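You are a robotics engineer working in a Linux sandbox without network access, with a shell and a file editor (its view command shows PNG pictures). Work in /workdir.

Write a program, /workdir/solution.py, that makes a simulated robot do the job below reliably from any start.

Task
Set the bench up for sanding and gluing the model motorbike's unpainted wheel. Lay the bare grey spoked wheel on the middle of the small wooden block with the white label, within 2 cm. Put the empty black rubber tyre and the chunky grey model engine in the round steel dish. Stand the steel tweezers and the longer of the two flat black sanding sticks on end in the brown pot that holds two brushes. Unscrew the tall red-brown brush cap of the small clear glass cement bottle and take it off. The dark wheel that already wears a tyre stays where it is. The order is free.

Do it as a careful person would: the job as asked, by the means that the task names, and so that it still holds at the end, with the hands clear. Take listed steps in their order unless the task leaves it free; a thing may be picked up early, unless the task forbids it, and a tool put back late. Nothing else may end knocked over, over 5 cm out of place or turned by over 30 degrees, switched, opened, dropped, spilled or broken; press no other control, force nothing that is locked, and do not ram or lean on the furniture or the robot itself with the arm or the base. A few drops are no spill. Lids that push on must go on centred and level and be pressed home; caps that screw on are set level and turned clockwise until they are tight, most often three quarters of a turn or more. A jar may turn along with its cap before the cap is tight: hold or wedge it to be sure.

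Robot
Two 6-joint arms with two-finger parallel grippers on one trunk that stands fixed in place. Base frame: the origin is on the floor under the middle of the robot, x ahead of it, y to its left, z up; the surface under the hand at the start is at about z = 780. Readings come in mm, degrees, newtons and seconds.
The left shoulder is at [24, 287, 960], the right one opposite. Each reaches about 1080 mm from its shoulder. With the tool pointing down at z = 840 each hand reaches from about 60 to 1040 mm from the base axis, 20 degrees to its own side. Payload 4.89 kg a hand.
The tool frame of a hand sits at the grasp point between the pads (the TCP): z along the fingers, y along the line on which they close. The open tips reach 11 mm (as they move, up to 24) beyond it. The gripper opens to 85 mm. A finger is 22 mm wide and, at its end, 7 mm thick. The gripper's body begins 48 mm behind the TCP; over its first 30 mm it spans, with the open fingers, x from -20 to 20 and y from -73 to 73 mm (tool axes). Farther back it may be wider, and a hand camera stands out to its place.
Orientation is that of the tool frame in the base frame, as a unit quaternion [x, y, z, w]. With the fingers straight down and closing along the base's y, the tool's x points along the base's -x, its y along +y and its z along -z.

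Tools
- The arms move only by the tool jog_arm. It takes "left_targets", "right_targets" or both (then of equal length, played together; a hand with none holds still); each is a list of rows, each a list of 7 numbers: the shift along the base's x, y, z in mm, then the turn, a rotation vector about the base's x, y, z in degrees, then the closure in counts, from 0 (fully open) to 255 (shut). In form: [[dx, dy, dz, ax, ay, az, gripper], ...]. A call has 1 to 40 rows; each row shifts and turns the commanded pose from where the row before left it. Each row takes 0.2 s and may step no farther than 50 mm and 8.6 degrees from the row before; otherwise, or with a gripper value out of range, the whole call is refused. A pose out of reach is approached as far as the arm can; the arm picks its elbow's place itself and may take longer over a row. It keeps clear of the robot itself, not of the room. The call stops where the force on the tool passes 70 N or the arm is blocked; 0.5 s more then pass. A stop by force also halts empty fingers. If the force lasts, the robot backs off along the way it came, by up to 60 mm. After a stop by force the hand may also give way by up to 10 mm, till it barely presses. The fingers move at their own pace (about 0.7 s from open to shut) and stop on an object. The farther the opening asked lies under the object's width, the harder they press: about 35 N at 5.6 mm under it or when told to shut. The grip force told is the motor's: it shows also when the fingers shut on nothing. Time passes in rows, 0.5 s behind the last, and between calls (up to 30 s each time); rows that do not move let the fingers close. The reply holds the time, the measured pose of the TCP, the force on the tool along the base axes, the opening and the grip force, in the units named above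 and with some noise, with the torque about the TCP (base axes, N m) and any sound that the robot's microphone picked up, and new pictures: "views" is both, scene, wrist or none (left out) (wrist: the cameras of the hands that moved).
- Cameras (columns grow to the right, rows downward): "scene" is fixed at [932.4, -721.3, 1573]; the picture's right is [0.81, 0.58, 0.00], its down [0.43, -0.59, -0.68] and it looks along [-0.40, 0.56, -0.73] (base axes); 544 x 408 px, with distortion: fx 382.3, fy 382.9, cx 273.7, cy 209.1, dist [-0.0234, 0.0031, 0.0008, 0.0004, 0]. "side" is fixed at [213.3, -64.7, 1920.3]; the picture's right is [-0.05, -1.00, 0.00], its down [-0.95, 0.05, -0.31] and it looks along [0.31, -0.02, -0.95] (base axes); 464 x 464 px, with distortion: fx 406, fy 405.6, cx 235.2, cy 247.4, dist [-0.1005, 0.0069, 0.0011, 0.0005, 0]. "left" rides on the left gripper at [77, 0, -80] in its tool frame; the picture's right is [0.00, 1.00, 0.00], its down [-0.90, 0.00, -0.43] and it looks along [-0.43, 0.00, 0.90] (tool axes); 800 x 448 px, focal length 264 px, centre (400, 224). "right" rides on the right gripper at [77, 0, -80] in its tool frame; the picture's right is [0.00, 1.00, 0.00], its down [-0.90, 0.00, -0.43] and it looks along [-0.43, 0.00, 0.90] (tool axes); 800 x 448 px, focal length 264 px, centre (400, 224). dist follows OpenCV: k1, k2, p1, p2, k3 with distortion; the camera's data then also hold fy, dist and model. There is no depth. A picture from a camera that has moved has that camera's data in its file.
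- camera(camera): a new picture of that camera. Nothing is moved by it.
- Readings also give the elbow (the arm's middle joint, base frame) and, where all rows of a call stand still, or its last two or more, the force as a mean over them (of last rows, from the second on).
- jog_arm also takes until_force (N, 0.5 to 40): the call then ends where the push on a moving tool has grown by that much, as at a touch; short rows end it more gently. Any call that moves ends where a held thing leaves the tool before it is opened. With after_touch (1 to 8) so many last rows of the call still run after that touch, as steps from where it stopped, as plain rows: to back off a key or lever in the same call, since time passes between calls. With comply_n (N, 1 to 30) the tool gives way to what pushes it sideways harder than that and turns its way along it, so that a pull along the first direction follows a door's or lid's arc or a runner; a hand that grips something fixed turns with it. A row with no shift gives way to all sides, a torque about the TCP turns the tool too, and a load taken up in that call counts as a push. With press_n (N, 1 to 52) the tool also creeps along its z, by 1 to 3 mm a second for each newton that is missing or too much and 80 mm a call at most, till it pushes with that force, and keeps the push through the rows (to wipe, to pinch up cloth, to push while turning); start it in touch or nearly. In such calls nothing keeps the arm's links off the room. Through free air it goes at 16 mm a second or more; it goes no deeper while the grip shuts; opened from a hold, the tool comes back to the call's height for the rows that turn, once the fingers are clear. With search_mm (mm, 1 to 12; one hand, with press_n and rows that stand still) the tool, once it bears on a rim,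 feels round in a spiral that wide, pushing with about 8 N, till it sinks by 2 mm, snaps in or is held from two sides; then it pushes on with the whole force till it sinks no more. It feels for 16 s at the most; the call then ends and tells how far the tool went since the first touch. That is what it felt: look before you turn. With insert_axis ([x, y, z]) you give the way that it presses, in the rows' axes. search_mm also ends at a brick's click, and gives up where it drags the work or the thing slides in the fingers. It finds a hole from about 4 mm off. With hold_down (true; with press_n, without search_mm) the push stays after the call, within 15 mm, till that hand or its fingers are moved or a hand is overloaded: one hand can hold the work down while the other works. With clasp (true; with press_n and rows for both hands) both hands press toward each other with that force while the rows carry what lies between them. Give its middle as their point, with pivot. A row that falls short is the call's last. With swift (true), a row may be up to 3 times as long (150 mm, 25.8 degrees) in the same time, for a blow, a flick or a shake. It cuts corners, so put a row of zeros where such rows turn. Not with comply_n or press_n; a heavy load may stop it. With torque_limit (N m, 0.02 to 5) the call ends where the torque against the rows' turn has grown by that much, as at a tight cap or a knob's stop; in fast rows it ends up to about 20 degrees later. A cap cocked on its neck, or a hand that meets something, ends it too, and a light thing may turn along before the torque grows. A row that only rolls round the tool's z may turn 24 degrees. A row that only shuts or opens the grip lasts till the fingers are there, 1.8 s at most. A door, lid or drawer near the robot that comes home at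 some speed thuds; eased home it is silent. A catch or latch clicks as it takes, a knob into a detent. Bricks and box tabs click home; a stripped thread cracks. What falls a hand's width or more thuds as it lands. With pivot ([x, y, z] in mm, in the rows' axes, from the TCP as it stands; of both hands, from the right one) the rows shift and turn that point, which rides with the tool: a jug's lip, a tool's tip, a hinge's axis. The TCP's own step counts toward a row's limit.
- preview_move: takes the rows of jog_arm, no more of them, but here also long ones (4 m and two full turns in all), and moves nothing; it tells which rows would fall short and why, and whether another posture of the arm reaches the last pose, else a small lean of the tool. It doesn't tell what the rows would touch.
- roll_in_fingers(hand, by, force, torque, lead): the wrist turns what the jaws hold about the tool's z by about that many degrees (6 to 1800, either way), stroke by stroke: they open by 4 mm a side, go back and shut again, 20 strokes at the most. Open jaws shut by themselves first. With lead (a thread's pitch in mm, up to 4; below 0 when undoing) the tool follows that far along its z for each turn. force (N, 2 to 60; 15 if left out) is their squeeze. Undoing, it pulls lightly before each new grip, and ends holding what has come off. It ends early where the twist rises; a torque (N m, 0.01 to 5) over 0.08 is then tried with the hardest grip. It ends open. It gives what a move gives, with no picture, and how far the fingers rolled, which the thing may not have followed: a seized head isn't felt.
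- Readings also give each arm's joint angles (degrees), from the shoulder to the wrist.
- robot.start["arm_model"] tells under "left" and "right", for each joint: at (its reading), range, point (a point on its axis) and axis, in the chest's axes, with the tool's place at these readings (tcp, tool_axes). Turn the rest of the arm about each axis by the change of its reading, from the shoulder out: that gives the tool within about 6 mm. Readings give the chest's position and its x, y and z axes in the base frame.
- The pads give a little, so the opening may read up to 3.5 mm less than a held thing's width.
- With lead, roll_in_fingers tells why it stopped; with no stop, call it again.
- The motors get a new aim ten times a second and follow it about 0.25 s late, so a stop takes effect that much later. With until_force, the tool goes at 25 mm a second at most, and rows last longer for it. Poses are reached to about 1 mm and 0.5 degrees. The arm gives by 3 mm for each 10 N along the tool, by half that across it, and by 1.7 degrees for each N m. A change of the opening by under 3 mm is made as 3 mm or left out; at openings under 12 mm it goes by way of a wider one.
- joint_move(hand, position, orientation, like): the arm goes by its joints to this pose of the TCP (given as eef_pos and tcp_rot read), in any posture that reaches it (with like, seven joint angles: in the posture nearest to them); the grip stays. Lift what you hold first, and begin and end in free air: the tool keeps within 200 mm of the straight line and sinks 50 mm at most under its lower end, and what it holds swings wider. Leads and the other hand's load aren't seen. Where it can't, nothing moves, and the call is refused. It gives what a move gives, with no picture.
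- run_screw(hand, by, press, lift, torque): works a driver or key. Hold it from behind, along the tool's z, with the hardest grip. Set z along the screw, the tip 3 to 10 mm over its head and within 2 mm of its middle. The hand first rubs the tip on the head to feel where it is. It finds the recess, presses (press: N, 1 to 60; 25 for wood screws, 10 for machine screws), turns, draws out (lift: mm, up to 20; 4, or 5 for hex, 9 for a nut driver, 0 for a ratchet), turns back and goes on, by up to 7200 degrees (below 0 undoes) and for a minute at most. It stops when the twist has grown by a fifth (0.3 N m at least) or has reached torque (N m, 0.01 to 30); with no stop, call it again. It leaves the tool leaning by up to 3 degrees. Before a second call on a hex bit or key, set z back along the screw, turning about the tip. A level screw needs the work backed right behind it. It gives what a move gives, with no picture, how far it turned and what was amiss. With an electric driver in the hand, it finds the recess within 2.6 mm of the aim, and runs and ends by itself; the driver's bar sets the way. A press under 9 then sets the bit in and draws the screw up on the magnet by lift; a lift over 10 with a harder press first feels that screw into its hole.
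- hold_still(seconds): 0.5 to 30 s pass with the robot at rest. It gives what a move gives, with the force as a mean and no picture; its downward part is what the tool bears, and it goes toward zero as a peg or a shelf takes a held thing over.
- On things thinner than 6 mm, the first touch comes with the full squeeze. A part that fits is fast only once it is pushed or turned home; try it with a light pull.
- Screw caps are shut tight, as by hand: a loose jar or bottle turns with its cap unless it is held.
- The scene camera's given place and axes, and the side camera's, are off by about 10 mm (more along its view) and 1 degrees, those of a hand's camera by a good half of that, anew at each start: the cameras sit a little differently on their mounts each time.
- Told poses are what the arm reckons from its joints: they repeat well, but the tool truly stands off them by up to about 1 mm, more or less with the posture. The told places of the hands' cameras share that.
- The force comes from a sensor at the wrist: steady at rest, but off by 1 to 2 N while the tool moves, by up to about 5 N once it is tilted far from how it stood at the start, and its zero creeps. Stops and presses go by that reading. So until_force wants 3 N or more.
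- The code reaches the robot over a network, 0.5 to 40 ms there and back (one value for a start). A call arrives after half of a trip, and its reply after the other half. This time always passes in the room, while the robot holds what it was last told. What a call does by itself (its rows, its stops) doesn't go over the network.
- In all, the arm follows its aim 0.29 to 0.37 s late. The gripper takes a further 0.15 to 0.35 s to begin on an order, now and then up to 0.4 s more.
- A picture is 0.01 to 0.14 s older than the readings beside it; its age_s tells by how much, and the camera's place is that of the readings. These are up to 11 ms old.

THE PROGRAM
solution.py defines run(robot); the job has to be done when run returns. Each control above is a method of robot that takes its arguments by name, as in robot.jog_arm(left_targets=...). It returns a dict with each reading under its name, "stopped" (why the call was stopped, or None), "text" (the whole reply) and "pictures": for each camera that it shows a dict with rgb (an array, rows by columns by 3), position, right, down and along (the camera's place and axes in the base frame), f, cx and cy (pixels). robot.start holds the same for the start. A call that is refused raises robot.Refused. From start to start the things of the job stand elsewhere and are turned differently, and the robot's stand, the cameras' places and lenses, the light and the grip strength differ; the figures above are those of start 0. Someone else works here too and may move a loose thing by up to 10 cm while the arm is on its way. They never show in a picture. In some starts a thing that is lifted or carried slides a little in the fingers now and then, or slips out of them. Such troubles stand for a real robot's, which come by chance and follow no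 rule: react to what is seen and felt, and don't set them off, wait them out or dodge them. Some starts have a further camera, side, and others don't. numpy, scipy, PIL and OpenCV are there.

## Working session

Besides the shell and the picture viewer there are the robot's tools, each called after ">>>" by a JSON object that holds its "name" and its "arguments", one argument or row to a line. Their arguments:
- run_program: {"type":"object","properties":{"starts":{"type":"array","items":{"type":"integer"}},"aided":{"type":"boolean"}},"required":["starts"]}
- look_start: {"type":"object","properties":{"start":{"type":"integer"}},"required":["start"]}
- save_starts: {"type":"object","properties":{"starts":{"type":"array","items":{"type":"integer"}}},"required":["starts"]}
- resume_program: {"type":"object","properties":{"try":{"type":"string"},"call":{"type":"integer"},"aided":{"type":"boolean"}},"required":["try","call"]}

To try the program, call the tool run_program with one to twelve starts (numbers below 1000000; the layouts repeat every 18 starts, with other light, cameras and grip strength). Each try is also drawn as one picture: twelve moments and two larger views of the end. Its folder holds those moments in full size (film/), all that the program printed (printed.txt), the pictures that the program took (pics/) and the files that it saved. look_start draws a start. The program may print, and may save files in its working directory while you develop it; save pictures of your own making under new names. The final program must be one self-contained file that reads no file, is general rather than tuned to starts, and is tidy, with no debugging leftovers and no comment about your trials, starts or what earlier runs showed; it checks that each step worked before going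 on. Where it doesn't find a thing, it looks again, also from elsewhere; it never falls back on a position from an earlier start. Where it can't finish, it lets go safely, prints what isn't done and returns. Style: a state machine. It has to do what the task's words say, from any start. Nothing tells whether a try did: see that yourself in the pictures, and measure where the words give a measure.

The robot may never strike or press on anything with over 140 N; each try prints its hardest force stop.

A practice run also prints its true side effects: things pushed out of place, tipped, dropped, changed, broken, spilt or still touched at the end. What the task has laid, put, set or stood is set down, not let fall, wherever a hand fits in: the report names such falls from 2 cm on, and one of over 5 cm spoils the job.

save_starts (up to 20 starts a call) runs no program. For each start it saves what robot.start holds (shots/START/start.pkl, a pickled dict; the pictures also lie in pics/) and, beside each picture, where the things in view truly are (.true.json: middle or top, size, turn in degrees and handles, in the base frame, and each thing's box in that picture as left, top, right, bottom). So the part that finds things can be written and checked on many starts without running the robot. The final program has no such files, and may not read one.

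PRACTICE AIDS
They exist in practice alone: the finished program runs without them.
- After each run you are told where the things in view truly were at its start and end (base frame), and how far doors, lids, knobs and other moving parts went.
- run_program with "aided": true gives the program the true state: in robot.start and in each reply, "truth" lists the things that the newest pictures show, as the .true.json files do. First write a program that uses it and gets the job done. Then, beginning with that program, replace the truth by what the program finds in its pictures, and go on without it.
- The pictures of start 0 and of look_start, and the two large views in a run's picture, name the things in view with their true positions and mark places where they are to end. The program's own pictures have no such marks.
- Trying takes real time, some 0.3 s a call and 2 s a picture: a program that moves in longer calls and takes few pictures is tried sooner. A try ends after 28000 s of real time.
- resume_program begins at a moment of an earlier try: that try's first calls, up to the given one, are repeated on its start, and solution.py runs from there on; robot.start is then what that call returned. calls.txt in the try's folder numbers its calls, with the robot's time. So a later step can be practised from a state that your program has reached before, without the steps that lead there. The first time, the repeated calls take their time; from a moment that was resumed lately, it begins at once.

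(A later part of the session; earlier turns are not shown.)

View /workdir/view/a.png

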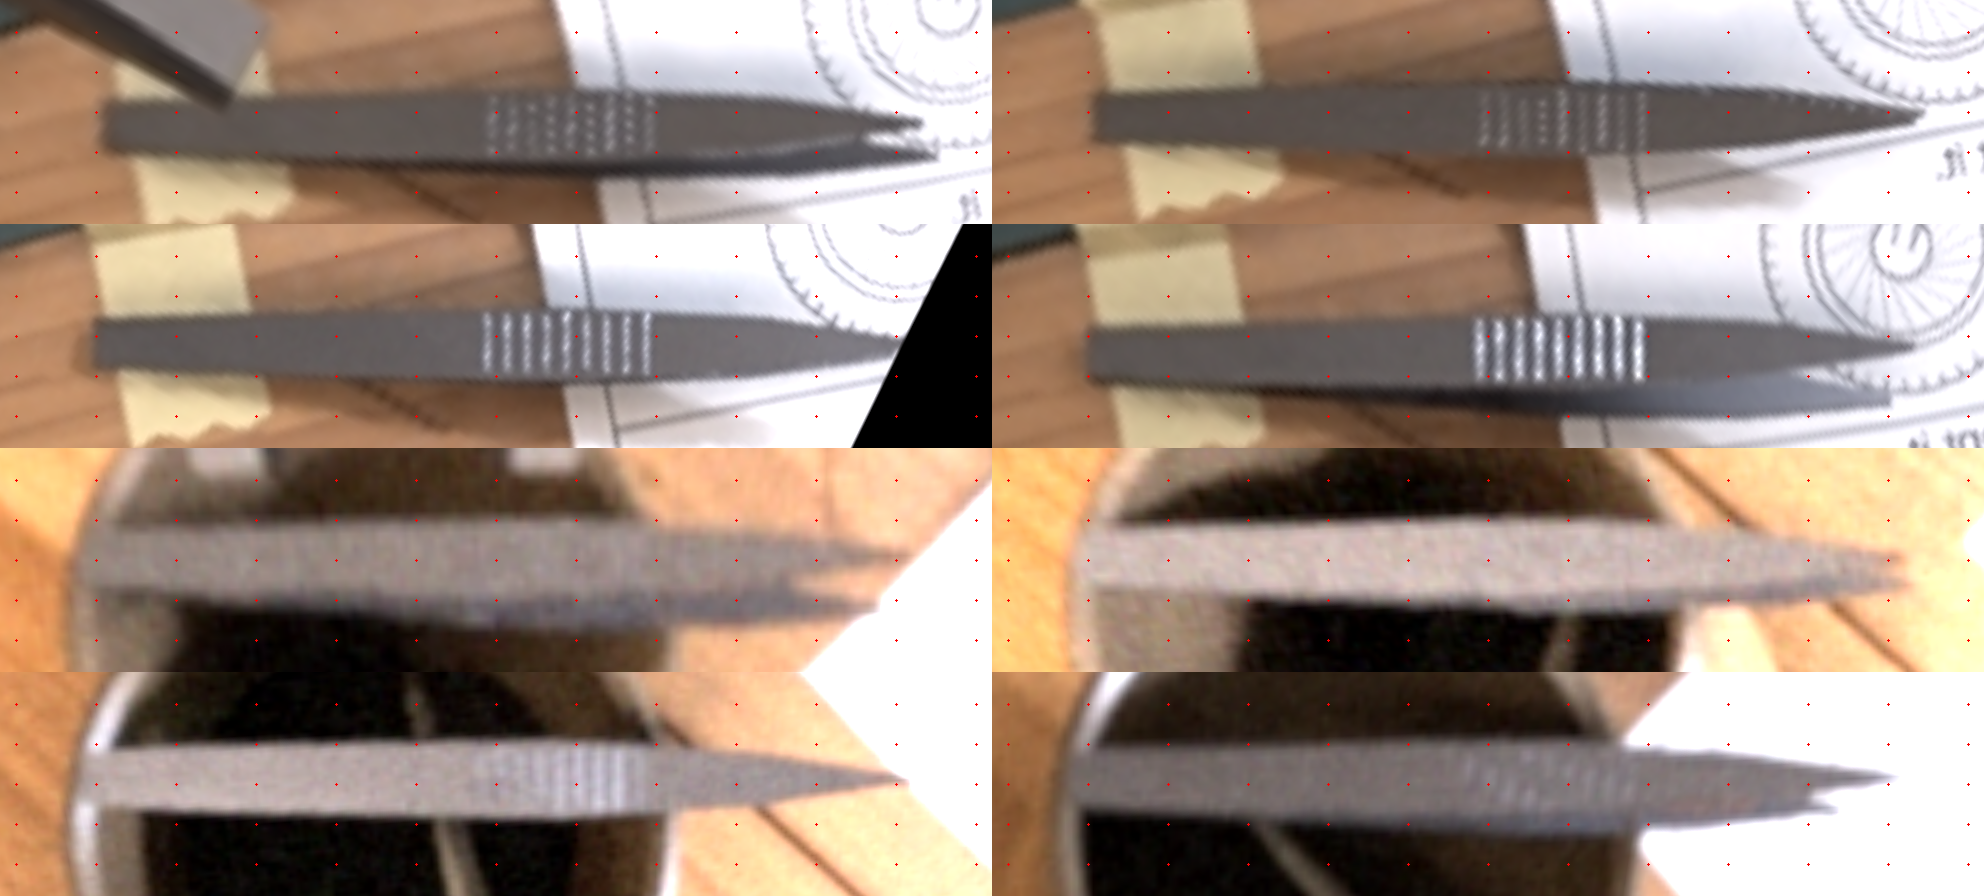

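```bash
cd /workdir && ls && wc -l src/*.py dev/*.py && cat src/00_head.py src/10_arm.py src/20_view.py
```

```text
__pycache__
build.sh
dev
old
pics
runs
shots
solution.py
src
start0
tools
view
    19 src/00_head.py
   143 src/10_arm.py
   212 src/20_view.py
   272 src/25_find.py
   206 src/30_rig.py
   215 src/40_bench.py
   258 src/50_cargo.py
    58 src/55_cap.py
   380 src/60_job.py
    39 dev/base.py
    49 dev/collect.py
    20 dev/e1.py
    19 dev/e10.py
    27 dev/e11.py
    32 dev/e2.py
    67 dev/e3.py
    79 dev/e4.py
    56 dev/e5.py
    32 dev/e6.py
    17 dev/e7.py
    12 dev/e8.py
    16 dev/e9.py
   182 dev/old_25_find.py
    18 dev/t_acc.py
    11 dev/t_arm.py
    14 dev/t_cal.py
    15 dev/t_cal2.py
    46 dev/t_cal3.py
    26 dev/t_cal4.py
    19 dev/t_check.py
    16 dev/t_d2.py
    17 dev/t_d3.py
    11 dev/t_d4.py
     6 dev/t_d5.py
    14 dev/t_d6.py
    25 dev/t_dbg.py
    30 dev/t_droop.py
    10 dev/t_end.py
    30 dev/t_find.py
    38 dev/t_held.py
     9 dev/t_lamp.py
    19 dev/t_lamp2.py
    21 dev/t_lean.py
    12 dev/t_plan.py
    56 dev/t_plan2.py
    14 dev/t_prev.py
    10 dev/t_ring.py
    22 dev/t_slide.py
    12 dev/t_slide2.py
    41 dev/t_sw2.py
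    38 dev/t_sw3.py
    16 dev/t_sw4.py
     6 dev/t_sw5.py
    33 dev/t_sweep.py
    19 dev/t_tyre.py
    10 dev/v_after.py
    11 dev/v_clut.py
    21 dev/v_eng.py
     8 dev/v_held.py
     9 dev/v_lamp.py
    13 dev/v_obj.py
    15 dev/v_obj2.py
    10 dev/v_pot.py
    15 dev/v_relief.py
     9 dev/v_sur.py
     6 dev/v_tag.py
    11 dev/v_tmp.py
    14 dev/v_track.py
    12 dev/v_tyre.py
    13 dev/v_wheel.py
    62 dev/vis0.py
   109 dev/wrap.py
  3432 total
"""Sets a model maker's bench up for sanding and gluing a wheel.

Lengths are in mm, angles in degrees, places in the robot's base frame.
A hand pose is (x, y, z, yaw, tilt), with the jaws always closing level. At yaw 0 and tilt 0 the
fingers point down and the camera is on the robot's side; a positive tilt leans the fingertips
away from the camera's side, towards the direction of yaw.
"""
import itertools
from contextlib import suppress
from dataclasses import dataclass, replace

import cv2
import numpy as np
from scipy import fft, ndimage
from scipy.optimize import least_squares
from scipy.spatial.transform import Rotation

BENCH = 780.0           # the wooden top
MAT = BENCH + 3.0       # the cutting mat and the sheet on it


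# ---------------------------------------------------------------------------- geometry and arms

CAMERA_IN_TOOL = np.array([77.0, 0.0, -80.0])
FULL_OPEN = 85.0
NO_LOAD = np.zeros((0, 4))


def heading(angle):
    """Level unit vectors in the given directions."""
    a = np.radians(angle)
    return np.stack([np.cos(a), np.sin(a), np.zeros_like(a)], -1)


def bearing(vector):
    return float(np.degrees(np.arctan2(vector[1], vector[0])))


def wrap(angle, period=360.0):
    return (angle + period / 2) % period - period / 2


def tool_axes(poses):
    """Rotation matrices (columns: the tool's x, y, z) of hand poses."""
    poses = np.asarray(poses, float)
    ahead, tilt = heading(poses[..., 3]), np.radians(poses[..., 4])[..., None]
    up = np.array([0.0, 0.0, 1.0])
    return np.stack([-ahead * np.cos(tilt) - up * np.sin(tilt), heading(poses[..., 3] + 90),
                     ahead * np.sin(tilt) - up * np.cos(tilt)], -1)


def pose_with(point, in_tool, yaw, tilt):
    """The hand pose that brings a point given in the tool frame to a place in the room."""
    axes = tool_axes([0, 0, 0, yaw, tilt])
    return np.array([*(np.asarray(point, float) - axes @ np.asarray(in_tool, float)), yaw, tilt])


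def raised(pose, by):
    return np.asarray(pose, float) + [0, 0, by, 0, 0]


def drawn_back(pose, by):
    """A pose moved back along its fingers."""
    return pose - np.r_[by * tool_axes(pose)[:, 2], 0, 0]


def between(start, goal, step=45.0, turn=8.0):
    """Poses from start (left out) to goal, one for each row of a move."""
    change = np.asarray(goal, float) - start
    count = int(np.ceil(max(np.linalg.norm(change[:3]) / step, np.hypot(*change[3:]) / turn, 1)))
    return start + change * (np.arange(1, count + 1) / count)[:, None]


def tip_reach(opening):
    """How far the fingertips stand beyond the TCP; the linkage swings them out as they shut."""
    return 57.0 * np.sqrt(1 - (opening / 114.0 - 0.087) ** 2) - 32.5


def hand_balls(opening):
    """The hand as balls (x, y, z, radius) in the tool frame; the first four are the fingers."""
    half, tip = opening / 2, tip_reach(opening)
    pairs = [(half + 6, tip - 11, 13), (half + 6, tip - 28, 13), (half + 13, tip - 52, 22), (52, -72, 23), (15, -72, 27)]
    balls = [(0, side * y, z, r) for y, z, r in pairs for side in (-1, 1)]
    return np.array(balls + [(0, 0, -130, 42), (0, 0, -185, 42), (0, 0, -242, 58), (-41, 0, -97, 23), (82, 0, -98, 21)], float)


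class Arm:
    """One arm: its closed-form kinematics, and the pose and opening it was last told."""

    def __init__(self, name, start):
        self.name = name
        self.inward = 1.0 if name == "right" else -1.0
        model = start["arm_model"][name]
        point = np.array(model["point"]) + start["chest position"]
        hinge = np.array(model["axis"][1])
        self.limits = np.array(model["range"])
        self.base = point[0]
        self.upper = np.linalg.norm(np.cross(point[3] - point[1], hinge))
        self.fore = np.linalg.norm(np.cross(point[4] - point[3], hinge))
        self.offset = abs((point[5] - point[0]) @ hinge)
        self.link = np.linalg.norm(np.cross(point[6] - point[5], model["axis"][6]))
        self.hand = abs((np.array(model["tcp"]) + start["chest position"] - point[5]) @ model["axis"][6])
        self.rest = np.array([330.0, -690.0 * self.inward, 1060.0, -20.0 * self.inward, 0.0])
        self.opening = FULL_OPEN
        self.load = NO_LOAD     # what the hand holds, as balls in the tool frame
        self.adopt(start)

    def measured(self, reply):
        """The pose that the readings tell, with the yaw unwrapped as the wrist's joint has it."""
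        axes = Rotation.from_quat(reply[self.name + "_tcp_rot"]).as_matrix()
        joints = reply[self.name + "_joint angles"]
        near = self.inward * (joints[0] - joints[6])
        yaw = near + wrap(bearing(axes[:, 1]) - 90 - near)
        tilt = np.degrees(np.arctan2(axes[:, 2] @ heading(yaw), -axes[2, 2]))
        return np.array([*reply[self.name + "_eef_pos"], yaw, tilt])

    def adopt(self, reply):
        """Takes the measured pose for the commanded one, as after a stop."""
        self.pose = self.measured(reply)
        self.axes = Rotation.from_quat(reply[self.name + "_tcp_rot"]).as_matrix()

    def posture(self, poses, opening=None):
        """For each pose: degrees to the nearest joint limit (negative out of reach) and the arm's balls."""
        poses = np.atleast_2d(poses)
        axes = tool_axes(poses)
        tool_x, tool_z = axes[:, :, 0], axes[:, :, 2]
        wrist = poses[:, :3] - self.hand * tool_z
        out = wrist[:, :2] - self.base[:2]
        radius = np.maximum(np.linalg.norm(out, axis=1), self.offset + 1e-6)
        pan = np.degrees(np.arctan2(out[:, 1], out[:, 0]) - self.inward * np.arcsin(self.offset / radius))
        ahead, across = heading(pan), heading(pan + 90)
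        link = np.cross(tool_z, across)
        link /= np.linalg.norm(link, axis=1, keepdims=True)
        inward = self.inward * across
        fore_end = wrist - self.link * link - self.offset * inward
        far, high = np.sum((fore_end - self.base) * ahead, 1), fore_end[:, 2] - self.base[2]
        cosine = (far ** 2 + high ** 2 - self.upper ** 2 - self.fore ** 2) / (2 * self.upper * self.fore)
        elbow = np.arccos(np.clip(cosine, -1, 1))
        shoulder = np.arctan2(far, high) - np.arctan2(self.fore * np.sin(elbow), self.upper + self.fore * np.cos(elbow))
        pitch = np.arctan2(-link[:, 2], np.sum(link * ahead, 1))
        roll = np.degrees(np.arctan2(np.sum(np.cross(link, tool_x) * tool_z, 1), -np.sum(link * tool_x, 1)))
        roll = poses[:, 3] - pan + wrap(roll - poses[:, 3] + pan)
        joints = np.column_stack([self.inward * pan, *np.degrees([shoulder, elbow, shoulder + elbow - pitch]), roll])
        limits = self.limits[[0, 1, 3, 4, 6]] + [[0, 0], [0, 0], [8, 0], [0, 0], [0, 0]]
        slack = np.minimum(joints - limits[:, 0], limits[:, 1] - joints).min(1)
        bend = np.degrees(np.arccos(np.abs(np.sum(tool_z * across, 1))))
        slack = np.min([slack, (radius - self.offset - 50) / 2, bend - 15], 0)

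        elbow_at = self.base + self.upper * (ahead * np.sin(shoulder)[:, None] + [0, 0, 1] * np.cos(shoulder)[:, None])
        links = [(wrist - self.link * link, 48), (wrist - self.link * link / 2, 45), (fore_end + 65 * inward, 45),
                 (fore_end - 8 * inward, 50), (elbow_at, 65), (elbow_at + 138 * inward, 70)]
        links += [(elbow_at + (fore_end - elbow_at) * k, 47) for k in np.linspace(0.17, 0.85, 5)]
        links += [(self.base + (elbow_at - self.base) * k + 138 * inward, 60) for k in np.linspace(0.15, 0.8, 5)]
        local = np.vstack([hand_balls(self.opening if opening is None else opening), self.load])
        hand = poses[:, None, :3] + np.einsum("nij,kj->nki", axes, local[:, :3])
        centres = np.concatenate([hand, np.stack([c for c, _ in links], 1)], 1)
        return slack, centres, np.r_[local[:, 3], [r for _, r in links]]

    def yaws(self, yaw, near):
        """The unwrapped values of a yaw that the wrist may reach at a place."""
        out = bearing(np.asarray(near)[:2] - self.base[:2])
        return [y for y in out + wrap(yaw - out) + np.array([-360, 0, 360]) if abs(y - out) < 230]


# ---------------------------------------------------------------------------- pictures

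WIDEST_SLANT = 1.28     # tangent of the widest angle from the vertical at which a view is used


@dataclass
class Grid:
    """A level raster over the bench: rows run along x, columns along y."""
    x: float
    y: float
    rows: int
    cols: int
    cell: float = 1.0

    @classmethod
    def around(cls, centre, half, cell=1.0):
        count = int(2 * half / cell) + 1
        return cls(centre[0] - half, centre[1] - half, count, count, cell)

    def crop(self, centre, half):
        """The part of the grid near a place, and the cells that it takes up."""
        ends = (np.asarray(centre)[:2] + [[-half], [half]] - [self.x, self.y]) / self.cell
        (top, left), (bottom, right) = np.clip(ends, 0, [self.rows, self.cols]).astype(int).tolist()
        return Grid(*self.place(top, left), bottom - top, right - left, self.cell), np.s_[top:bottom, left:right]

    def holds(self, place):
        return 0 <= place[0] - self.x < self.rows * self.cell and 0 <= place[1] - self.y < self.cols * self.cell

    def place(self, row, col):
        return np.stack([self.x + np.asarray(row) * self.cell, self.y + np.asarray(col) * self.cell], -1)

    def points(self):
        return self.place(*np.mgrid[:self.rows, :self.cols])

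    def sample(self, image, points):
        """Values of a raster at places on the bench."""
        points = np.asarray(points, float)
        index = [(points[..., 0] - self.x) / self.cell, (points[..., 1] - self.y) / self.cell]
        if image.ndim == 3:
            return np.stack([self.sample(image[..., k], points) for k in range(image.shape[2])], -1)
        return ndimage.map_coordinates(image, np.reshape(index, (2, -1)), order=1, mode="nearest").reshape(points.shape[:-1])


def finger_hulls(opening):
    """Corner points, in the tool frame, of the convex parts of the hand that its camera sees."""
    half, tip = opening / 2, tip_reach(opening)
    pad = [(11, half, tip), (11, half + 8, tip), (11, half + 13, tip - 12), (11, half, tip - 38), (11, half + 13, tip - 38)]
    link = [(15, half - 3, tip - 38), (15, half + 14, tip - 38), (15, half + 32, tip - 45), (20, 66, -75),
            (20, 60, -92), (20, 4, -75), (20, half - 8, tip - 48)]
    palm = [(20, 0, -47), (20, 20, -47), (20, 40, -70), (20, 0, -90)]
    return [np.array([(a * x, side * y, z) for x, y, z in part for a in (-1, 1)]) for part in (pad, link, palm) for side in (-1, 1)]


def tones(rgb):
    """Lightness and two hues on a log scale, in units of the faintest step per mm that counts as an edge."""
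    red, green, blue = cv2.split(np.log(cv2.GaussianBlur(np.float32(rgb), (0, 0), 0.6) + 15))
    hues = [cv2.GaussianBlur(hue, (0, 0), 1.0) for hue in (red - green, 0.7 * (green - blue))]
    return cv2.merge([(red + green + blue) / 3, *hues]) / 0.04


def ink(rgb):
    """How each tone stands out from the commonest one around it."""
    usual = cv2.medianBlur(np.ascontiguousarray(rgb[2::4, 2::4], np.uint8), 21)
    return tones(rgb) - cv2.resize(tones(usual), rgb.shape[1::-1])


def grain(tone):
    """The fine pattern of lightness and hue, evened out in strength."""
    band = (tone - cv2.GaussianBlur(tone, (0, 0), 4))[..., :2]
    return band / np.sqrt(cv2.GaussianBlur(np.sum(band * band, 2), (0, 0), 4) + 1)[..., None]


def edge_field(tone):
    """Clearness and direction of the edges in a picture, as the two components of the doubled angle."""
    dx, dy = (cv2.Sobel(tone, -1, *order, scale=1 / 8) for order in ((1, 0), (0, 1)))
    xx, yy, xy = (cv2.GaussianBlur(cv2.transform(p, np.ones((1, 3))), (0, 0), 0.8) for p in (dx * dx, dy * dy, dx * dy))
    return cv2.merge([xx - yy, 2 * xy]) / (0.6 * (xx + yy + cv2.GaussianBlur(xx + yy, (0, 0), 3)) + 1)[..., None]


def pick(image, pixels):
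    """Values of an image at a two-dimensional array of pixel places."""
    return cv2.remap(image, pixels.astype(np.float32), None, cv2.INTER_LINEAR)


class View:
    """A hand camera's picture, with the camera's pose and the pixels that the robot itself does not hide."""

    def __init__(self, picture, hand, hulls, balls, mount=None):
        self.hand, self.hulls, self.balls = hand, hulls, balls
        self.rgb = np.asarray(picture["rgb"], np.uint8)
        self.focal = picture["f"]
        self.centre = np.array([picture["cx"], picture["cy"]]) - 0.5
        self.told_eye = np.array(picture["position"], float)
        self.told_axes = Rotation.from_matrix(np.array([picture[k] for k in ("right", "down", "along")]).T).as_matrix()
        self.remount(np.zeros(6) if mount is None else mount)
        self.mask_robot(margin=45 if mount is None else 13)
        self.tone, self.ink = tones(self.rgb), ink(self.rgb)
        self.edges, self.grain = edge_field(self.tone), grain(self.tone)

    def remount(self, mount):
        """Corrects the told pose by how the camera really sits: a rotation vector and a shift in its own axes."""
        self.axes = self.told_axes @ Rotation.from_rotvec(mount[:3], degrees=True).as_matrix()
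        self.eye = self.told_eye + self.told_axes @ mount[3:]

    def mask_robot(self, margin):
        height, width = self.rgb.shape[:2]
        rays = self.rays(np.stack(np.meshgrid(np.arange(2, width, 4), np.arange(2, height, 4)), -1))
        offset = self.balls[:, :3] - self.eye
        tangent = np.sqrt(np.maximum(np.sum(offset ** 2, 1) - self.balls[:, 3] ** 2, 1))
        hidden = cv2.resize((rays @ offset.T > tangent).any(-1).astype(np.uint8), (width, height), interpolation=cv2.INTER_NEAREST)
        for hull in self.hulls:
            corners = np.clip(self.project(hull), -5000, 5000).astype(np.int32)
            cv2.fillConvexPoly(hidden, cv2.convexHull(corners), 1)
        self.free = 1 - cv2.dilate(hidden, np.ones((margin, margin), np.uint8)).astype(np.float32)
        self.free[[0, 1, -2, -1]] = self.free[:, [0, 1, -2, -1]] = 0

    def project(self, points):
        local = (np.asarray(points, float) - self.eye) @ self.axes
        return local[..., :2] / np.maximum(local[..., 2:], 1.0) * self.focal + self.centre

    def rays(self, pixels):
        flat = (np.asarray(pixels, float) - self.centre) / self.focal
        rays = np.concatenate([flat, np.ones_like(flat[..., :1])], -1) @ self.axes.T
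        return rays / np.linalg.norm(rays, axis=-1, keepdims=True)

    def facing(self, points):
        """1 for points straight under the camera, falling to 0 where the slant is too great to judge them."""
        offset = np.asarray(points, float) - self.eye
        return np.maximum(1 - (offset[..., 0] ** 2 + offset[..., 1] ** 2) / (WIDEST_SLANT * offset[..., 2]) ** 2, 0)

    def flatten(self, image, grid, z):
        """An image of this view as seen from straight above, true to scale for things at height z."""
        lens = np.array([[self.focal, 0, self.centre[0]], [0, self.focal, self.centre[1]], [0, 0, 1]])
        plane = np.array([[0, grid.cell, grid.x - self.eye[0]], [grid.cell, 0, grid.y - self.eye[1]], [0, 0, z - self.eye[2]]])
        return cv2.warpPerspective(image, lens @ self.axes.T @ plane, (grid.cols, grid.rows),
                                   flags=cv2.INTER_LINEAR | cv2.WARP_INVERSE_MAP)

    def weight(self, grid, z):
        """How well this view sees each cell at height z: 1 from straight above, 0 if hidden or too slanted."""
        xs = grid.x + grid.cell * np.arange(grid.rows, dtype=np.float32)[:, None] - np.float32(self.eye[0])
        ys = grid.y + grid.cell * np.arange(grid.cols, dtype=np.float32)[None] - np.float32(self.eye[1])
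        slant = (xs ** 2 + ys ** 2) / np.float32(((self.eye[2] - z) * WIDEST_SLANT) ** 2)
        return np.maximum(1 - slant, 0) * (self.flatten(self.free, grid, z) > 0.99)


def shared_spots(views):
    """Spots of the bench that two views share, as rows: the two views, the ray of each in its own axes, the height."""
    sift = cv2.SIFT_create(3000, contrastThreshold=0.015)
    spots = []
    for view in views:
        grid = Grid.around(view.eye[:2] + 100 * view.axes[:2, 2], 400)
        colour = view.flatten(np.float32(view.rgb), grid, MAT)
        seen = cv2.erode((view.weight(grid, MAT) > 0).astype(np.uint8), np.ones((9, 9), np.uint8))
        keys, codes = sift.detectAndCompute(colour.mean(2).astype(np.uint8), seen)
        places = np.array([[*grid.place(k.pt[1], k.pt[0]), MAT] for k in keys]).reshape(-1, 3)
        red, _, blue = grid.sample(cv2.blur(colour, (9, 9)), places).T
        spots.append((places, view.rays(view.project(places)) @ view.axes, codes, np.where(red > 1.5 * blue, BENCH, MAT)))
    rows = []
    for (i, a), (j, b) in itertools.combinations(enumerate(spots), 2):
        if min(len(a[0]), len(b[0])) < 10:
            continue
        near = (np.linalg.norm(a[0][:, None, :2] - b[0][None, :, :2], axis=2) < 40).astype(np.uint8)
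        matches = [m[0] for m in cv2.BFMatcher().knnMatch(a[2], b[2], 2, mask=near)
                   if len(m) == 2 and m[0].distance < 0.6 * m[1].distance]
        if len(matches) > 8:
            rows += [[i, j, *a[1][m.queryIdx], *b[1][m.trainIdx], a[3][m.queryIdx]] for m in matches]
    return np.array(rows).reshape(-1, 9)


def adjust(views, mount, doubt):
    """Corrects the views' poses so that their rays to shared spots meet on the bench.

    All share one mount, within doubt of the given one; each may be off a little on its own as well.
    Returns the mount, or None if the views do not agree."""
    rows = shared_spots(views)
    if len(rows) < 40:
        return None
    first, second, level = rows[:, 0].astype(int), rows[:, 1].astype(int), rows[:, 8]
    told_axes, told_eyes = np.array([v.told_axes for v in views]), np.array([v.told_eye for v in views])

    def mounts(unknown):
        return mount + unknown[:6] * np.repeat(doubt, 3) + unknown[6:].reshape(-1, 6) * np.repeat([0.06, 0.5], 3)

    def misses(unknown):
        """Pixels by which the second view misses each spot: across and along the line of its unknown height."""
        each = mounts(unknown)
        axes = told_axes @ Rotation.from_rotvec(each[:, :3], degrees=True).as_matrix()
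        eyes = told_eyes + np.einsum("nij,nj->ni", told_axes, each[:, 3:])
        ray = np.einsum("nij,nj->ni", axes[first], rows[:, 2:5])
        pixels = []
        for z in (level, level + 1):
            spot = eyes[first] + ray * ((z - eyes[first, 2]) / ray[:, 2])[:, None]
            local = np.einsum("nji,nj->ni", axes[second], spot - eyes[second])
            pixels.append((local[:, :2] / local[:, 2:] - rows[:, 5:7] / rows[:, 7:8]) * views[0].focal)
        miss, drift = pixels[0], pixels[1] - pixels[0]
        rate = np.linalg.norm(drift, axis=1) + 1e-9
        return (miss[:, 0] * drift[:, 1] - miss[:, 1] * drift[:, 0]) / rate, np.sum(miss * drift, 1) / rate / (1 + 3 * rate)

    def costs(unknown, tolerance):
        miss = np.concatenate(misses(unknown)) / tolerance
        return np.concatenate([np.sign(miss) * np.sqrt(np.log1p(miss ** 2)), unknown])

    unknown = np.zeros(6 + 6 * len(views))
    for tolerance in (3.0, 0.5):
        unknown = least_squares(costs, unknown, args=(tolerance,), max_nfev=12).x
    if np.sum(np.hypot(*misses(unknown)) < 1) < max(60, len(rows) / 5):
        return None
    for view, each in zip(views, mounts(unknown)):
        view.remount(each)
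    return mount + unknown[:6] * np.repeat(doubt, 3)
```

```bash
cd /workdir && cat src/25_find.py
```

```text
# ---------------------------------------------------------------------------- finding things

LIGHTER, REDDER, YELLOWER = (0.2, 0, 0), (0, 0.15, -0.2), (0, -0.15, 0.4)      # weights on the three tones


@dataclass
class Mark:
    """A part of a thing's looks, as pairs of points in its own frame, with z from its foot.

    Without a cue it is an edge, and each second point lies just along it from the first.
    With a cue, each first point shows more of that tone than the second."""
    first: np.ndarray
    second: np.ndarray
    cue: tuple = None


def ring(radius, z, parts=4):
    """A level circle in parts, running anticlockwise."""
    angles = np.linspace(0, 360, parts * max(int(radius / 2.5), 4), endpoint=False)
    return [Mark(radius * heading(a) + [0, 0, z], radius * heading(a) + heading(a + 90) + [0, 0, z]) for a in np.split(angles, parts)]


def edge(start, end, parts=1):
    """A straight edge in parts."""
    along = np.subtract(end, start)
    length = np.linalg.norm(along)
    count = parts * int(np.ceil(length / 3 / parts))
    points = start + along * ((np.arange(count) + 0.5) / count)[:, None]
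    return [Mark(p, p + along / length) for p in np.split(points, parts)]


def frame(x, y, z, parts=(1, 1)):
    """The four edges of a level rectangle between two values of x and two of y, running anticlockwise."""
    corners = [(x[0], y[0], z), (x[1], y[0], z), (x[1], y[1], z), (x[0], y[1], z)]
    return [mark for k in range(4) for mark in edge(corners[k], corners[(k + 1) % 4], parts[k % 2])]


def step(cue, edges, more, less):
    """Differences of tone across edges, between two places given as (to the right of the edge, above it)."""
    def beside(mark, right, up):
        return mark.first + right * np.cross(mark.second - mark.first, [0, 0, 1]) + [0, 0, up]
    return [Mark(beside(mark, *more), beside(mark, *less), cue) for mark in edges]


def in_room(poses, points):
    """Points of a thing's own frame in the room, for each of its poses (x, y, z, turn)."""
    poses = np.asarray(poses, float)[..., None, :]
    ahead = heading(poses[..., 3])
    x, y, z = np.asarray(points, float).T
    return poses[..., :3] + np.stack([x * ahead[..., 0] - y * ahead[..., 1], x * ahead[..., 1] + y * ahead[..., 0], z + ahead[..., 2]], -1)


class Shape:
    """What a kind of thing looks like from above, and the room it takes.

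    body: upright cylinders (x, y, radius, height) that hold it;
    outline: the marks that are searched for; turns: the turns in which they are tried;
    detail: further marks, which tell how a round outline is turned;
    blank: marks that the thing must not show; least: the score from which it counts as seen."""

    def __init__(self, name, body, outline, turns=(0,), detail=(), blank=(), least=0.45):
        self.name, self.outline, self.blank, self.turns, self.least = name, outline, blank, turns, least
        self.body = np.array(body, float)
        self.height = self.body[0, 3]
        self.turnable = len(turns) > 1 or bool(detail)
        marks = [*outline, *detail, *blank]
        sizes = np.array([len(mark.first) for mark in marks])
        self.wanted = len(outline) + len(detail)
        self.first, self.second = np.vstack([m.first for m in marks]), np.vstack([m.second for m in marks])
        self.cues = np.repeat([m.cue or (0, 0, 0) for m in marks], sizes, 0)
        self.means = np.repeat(np.eye(len(marks)) / sizes, sizes, 0)


def sides(length, widths, z, cuts):
    """The two long edges of a bar whose half width changes evenly, in parts between cuts along it."""
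    def point(x, side):
        return x, side * np.interp(x, [-length / 2, length / 2], widths), z
    return [mark for a, b in zip(cuts, cuts[1:]) for mark in edge(point(a, -1), point(b, -1)) + edge(point(b, 1), point(a, 1))]


def leaning_tyre(angle):
    """The tyre with one side on the ground and the other propped up."""
    def tip(points):
        return Rotation.from_rotvec([0, -angle, 0], degrees=True).apply(points - [0, 0, 6.5]) + [0, 0, 6 + 26 * np.sin(np.radians(angle))]
    return Shape("tyre", TYRE.body, [Mark(tip(mark.first), tip(mark.second)) for mark in TYRE.outline if not mark.cue],
                 turns=range(0, 360, 20), least=0.33)


WHEEL = Shape("wheel", [(0, 0, 28, 15)],
              ring(27.8, 8) + ring(20, 12) + step(LIGHTER, ring(20, 12), (4, 0), (-4, -4)),
              blank=step(YELLOWER, ring(3, 13, 1), (0, 0), (21, 0)) + step(LIGHTER, ring(3, 13, 1), (0, 0), (21, 0)), least=0.46)
TYRE = Shape("tyre", [(0, 0, 31, 13)],
             ring(31.1, 7) + ring(21.2, 12) + step(LIGHTER, ring(25, 11), (-18, -11), (0, 0))
             + step(LIGHTER, ring(27, 10, 2), (8, -5), (0, 0)), blank=ring(4.5, 13, 1), least=0.5)
ENGINE = Shape("engine", [(2, -2, 19, 26), (-19, 3, 15, 24)], ring(13, 21.5) + ring(5, 21.5, 1),
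               detail=edge((-15, 11, 20), (-18, -10, 20)) + edge((-20, 11, 20), (-23, -10, 20)) + edge((15.5, 8, 16), (15.5, -20, 16))
               + step(LIGHTER, edge((-13.5, 8, 21), (-15, -2, 21)), (-5, 0), (0, 0))
               + step(LIGHTER, edge((-13.5, 8, 21), (-15, -2, 21)), (4.5, 0), (0, 0))
               + step(LIGHTER, edge((14.5, 4, 19), (14.5, -8, 19)), (5, 2), (0, 0))
               + step(LIGHTER, edge((-24, 11, 17), (-24, 1, 17)), (-16, 4), (0, 0)))
TWEEZERS = Shape("tweezers", [(x, 0, 8, 8) for x in range(-48, 49, 12)],
                 sides(104, (0.6, 6.3), 5.5, (-52, -42, -10, 20, 42, 51))
                 + step(LIGHTER, sides(104, (0.6, 6.3), 5, (-52, -42, 0, 42)), (14, -4), (0, 0)), turns=range(0, 360, 3),
                 blank=sides(104, (0.6, 6.8), 5, (55, 66)) + edge((-66, 0, 6), (-55, 0, 6)) + edge((30, 0, 5), (55, 0, 5))
                 + step(LIGHTER, edge((-64, 0, 4), (-55, 0, 4)), (10, 0), (0, 0)) + step(LIGHTER, edge((-55, 0, 4), (-64, 0, 4)), (10, 0), (0, 0)),
                 least=0.5)
STICK = Shape("sanding stick", [(x, 0, 12, 4) for x in range(-56, 57, 14)],
              sides(134, (10.8, 10.8), 4.5, (-66, -54, -18, 18, 54, 66))
              + edge((67, -9, 4), (67, 9, 4)) + edge((-67, 9, 4), (-67, -9, 4))
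              + step(LIGHTER, edge((50, -9.5, 4), (66, -8, 4), 2), (0, 0), (-9, 0)) + step(LIGHTER, edge((62, -6, 4), (62, -10, 4)), (0, 0), (35, 0))
              + step(LIGHTER, sides(134, (10.8, 10.8), 4, (-60, 45)), (7, -2), (-5, 0)), turns=range(0, 360, 3),
              blank=sides(134, (10.8, 10.8), 4, (70, 82)) + sides(134, (10.8, 10.8), 4, (-82, -70)) + edge((-50, 0, 4), (50, 0, 4)),
              least=0.37)
BOTTLE = Shape("cement bottle", [(0, 0, 21, 59)], ring(12, 57) + step(REDDER, ring(12, 57), (-5, 0), (7, 0)))
BLOCK = Shape("wooden block", [(x, y, 33, 17) for x in (-24, 24) for y in (-44, 0, 44)],
              frame((-49.5, 49.5), (-69.5, 69.5), 15) + frame((-35, 35), (-65, -37), 15), turns=range(0, 360, 3), least=0.5)
DISH = Shape("steel dish", [(0, 0, 56, 42)], ring(54.5, 41.5, 8), least=0.4)
POT = Shape("brush pot", [(0, 0, 41, 86), (35, 0, 22, 108), (56, 0, 20, 129)], ring(36.5, 84) + ring(39.5, 84),
            detail=edge((8, 11, 55), (56, 11, 115)) + edge((8, -11, 55), (56, -11, 115)), least=0.29)
SHAPES = (WHEEL, TYRE, ENGINE, TWEEZERS, STICK, BOTTLE, BLOCK, DISH, POT)


@dataclass
class Spot:
    """Where a thing is: the middle of its foot, its turn, and how well the pictures bear that out."""
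    at: np.ndarray
    turn: float
    score: float = 0.0
    close: bool = False         # whether it has just been looked at closely

    @property
    def pose(self):
        return np.array([*self.at, self.turn])

    def point(self, x, y, z):
        return in_room(self.pose, [[x, y, z]])[0]

    def distance(self, place):
        return float(np.linalg.norm(self.at[:2] - place[:2]))


def edge_along(view, first, second):
    """How plainly a view shows edges that run from some of its pixels to others (-1 to 1)."""
    du, dv = np.moveaxis(second - first, -1, 0)
    edges = pick(view.edges, first)
    return (edges[..., 0] * (dv * dv - du * du) - edges[..., 1] * 2 * du * dv) / (du * du + dv * dv + 1e-9)


def showing(views, shape, poses):
    """For each pose of a shape and each of its marks: how plainly the views show it (-1 to 1), and how much they see of it."""
    poses = np.atleast_2d(poses)
    points, partners = in_room(poses, shape.first), in_room(poses, shape.second)
    total = seen = 0
    for view in views:
        first, second = view.project(points), view.project(partners)
        across = np.tanh(np.sum((pick(view.tone, first) - pick(view.tone, second)) * shape.cues, -1))
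        weight = pick(view.free, first) * pick(view.free, second) * view.facing(poses[:, :3])[:, None]
        total, seen = total + np.where(shape.cues.any(1), across, edge_along(view, first, second)) * weight, seen + weight
    return (total @ shape.means) / (seen @ shape.means + 0.1), seen @ shape.means


def match(views, shape, poses):
    """How well the views bear out each pose of a shape; a mark that is missing weighs more than one that is plain."""
    wanted, unwanted = np.hsplit(showing(views, shape, poses)[0], [shape.wanted])
    return wanted.mean(1) - 0.5 * wanted.std(1) - 0.3 * np.sum(np.maximum(unwanted, 0) ** 2, 1)


def fit(views, shape, spot, heights, sizes=(2.0, 1.0, 0.4)):
    """The best match near a spot, with its foot between two heights."""
    views = [v for v in views if v.facing(spot.at) > 0]
    if not views:
        return Spot(spot.at, spot.turn, 0.0)
    pose = spot.pose
    for size in sizes:
        if shape.turnable and len(shape.turns) == 1 and size > 0.5:
            tries = pose + np.arange(0, 360, 6)[:, None] * [0, 0, 0, 1]
            pose = tries[np.argmax(match(views, shape, tries))]
        ways = [[*heading(pose[3]), 0], [*heading(pose[3] + 90), 0], [0, 0, 1.5, 0], [0, 0, 0, shape.turnable * 0.8]]
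        moves = size * np.vstack([np.zeros(4), *[k * np.array(ways) for k in (-1, 1, -2.5, 2.5)]])
        for _ in range(6):
            tries = pose + moves
            tries[:, 2] = np.clip(tries[:, 2], *heights)
            best = np.argmax(match(views, shape, tries))
            pose = tries[best]
            if best == 0:
                break
    return Spot(pose[:3], wrap(pose[3]), float(match(views, shape, pose)[0]))


def layer_of(z):
    return 4 * round(z / 4)


class Scan:
    """Views laid over one another on a grid, height by height."""

    def __init__(self, views, grid):
        self.views, self.grid, self.layers = views, grid, {}

    def covers(self, z):
        """For each view that sees some of the grid at a height: the view, that part, its cells and their weights."""
        for view in self.views:
            part, cells = self.grid.crop(view.eye, WIDEST_SLANT * (view.eye[2] - z))
            if part.rows > 8 and part.cols > 8:
                yield view, part, cells, cv2.erode(view.weight(part, z), np.ones((3, 3), np.uint8))[..., None]

    def heights(self):
        """For each cell the height at which the views' grain agrees best; NaN where fewer than three see it."""
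        levels, costs = np.arange(BENCH - 2, BENCH + 49, 2.5), []
        fewest = np.inf
        for z in levels:
            sums = np.zeros((self.grid.rows, self.grid.cols, 4), np.float32)
            for view, part, cells, weight in self.covers(z):
                grain = view.flatten(view.grain, part, z)
                sums[cells] += np.dstack([np.ones_like(weight), grain[..., 0] ** 2 + grain[..., 1] ** 2, grain]) * (weight > 0)
            count, power, first, second = cv2.split(sums)
            agreement = (first ** 2 + second ** 2 - power) / np.maximum(count * (count - 1), 1)
            cost = np.where(count > 2, 0.7 * power / np.maximum(count, 1) - agreement, 0)
            costs.append(cv2.GaussianBlur(cost, (0, 0), 3.2 / self.grid.cell) + 0.05 * (z > MAT + 3))
            fewest = np.minimum(fewest, count) if z < BENCH + 35 else fewest
        return np.where(fewest > 2, ndimage.median_filter(levels[np.argmin(costs, 0)], 5), np.nan)

    def layer(self, z):
        """What the views agree on at a height: the two components of the edges, and how each tone stands out."""
        if z not in self.layers:
            total = np.zeros((self.grid.rows, self.grid.cols, 5), np.float32)
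            weights = np.full_like(total[..., :1], 0.15)
            for view, part, cells, weight in self.covers(z):
                total[cells] += np.dstack([edge_field(view.flatten(view.tone, part, z)), view.flatten(view.ink, part, z)]) * weight
                weights[cells] += weight
            mean = total / weights
            mean[..., :2] -= 0.7 * cv2.GaussianBlur(mean[..., :2], (0, 0), 6 / self.grid.cell)
            self.layers[z] = mean
        return self.layers[z]

    def litter(self):
        """The cells in which something stands out from the surface by its colour, however flat it is."""
        return np.linalg.norm(cv2.GaussianBlur(self.layer(layer_of(MAT + 1))[..., 2:], (0, 0), 1.2 / self.grid.cell), axis=-1) > 6.5

    def search(self, shape, foot, count):
        """The places where the outline of a shape fits best, found by correlation."""
        size = (self.grid.rows, self.grid.cols)
        best, turns = np.full((2, *size), -1.0, np.float32)
        marks = [(mark, 1.0) for mark in shape.outline] + [(mark, -0.7) for mark in shape.blank]
        spectra = {}
        for turn in shape.turns:
            kernels = {}
            for mark, sign in marks:
                first, second = (in_room([0, 0, 0, turn], p)[:, :2] for p in (mark.first, mark.second))
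                dv, du = (second - first).T
                terms = [(mark.cue, first, 0.5), (mark.cue, second, -0.5)] if mark.cue else [(0, first, dv * dv - du * du), (1, first, -2 * du * dv)]
                for kind, points, weights in terms:
                    kernel = kernels.setdefault((layer_of(foot + mark.first[0, 2]), kind), np.zeros(size, np.float32))
                    np.add.at(kernel, tuple(-np.round(points / self.grid.cell).astype(int).T), sign * weights / len(points))
            for z, kind in kernels.keys() - spectra.keys():
                layer = self.layer(z)
                spectra[z, kind] = fft.rfft2(layer[..., kind] if kind in (0, 1) else np.tanh(layer[..., 2:] @ np.float32(kind)))
            score = fft.irfft2(sum(spectra[key] * fft.rfft2(kernel) for key, kernel in kernels.items()), size)
            turns[score > best] = turn
            best = np.maximum(best, score)
        rows, cols = np.nonzero(best == ndimage.maximum_filter(best, int(20 / self.grid.cell)))
        order = np.argsort(-best[rows, cols])[:count]
        return [Spot(np.array([*self.grid.place(r, c), foot]), float(turns[r, c])) for r, c in zip(rows[order], cols[order])]

    def find(self, shape, foot, leeway, count):
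        """The likeliest spots of a thing whose foot is near a height, the best first."""
        spots, heights = self.search(shape, foot, 5 * count), (foot - leeway, foot + leeway)
        for sizes, keep in (((2.0,), count), ((2.0, 1.0, 0.4), count)):
            spots = sorted((fit(self.views, shape, spot, heights, sizes) for spot in spots), key=lambda spot: -spot.score)[:keep]
        return spots
```

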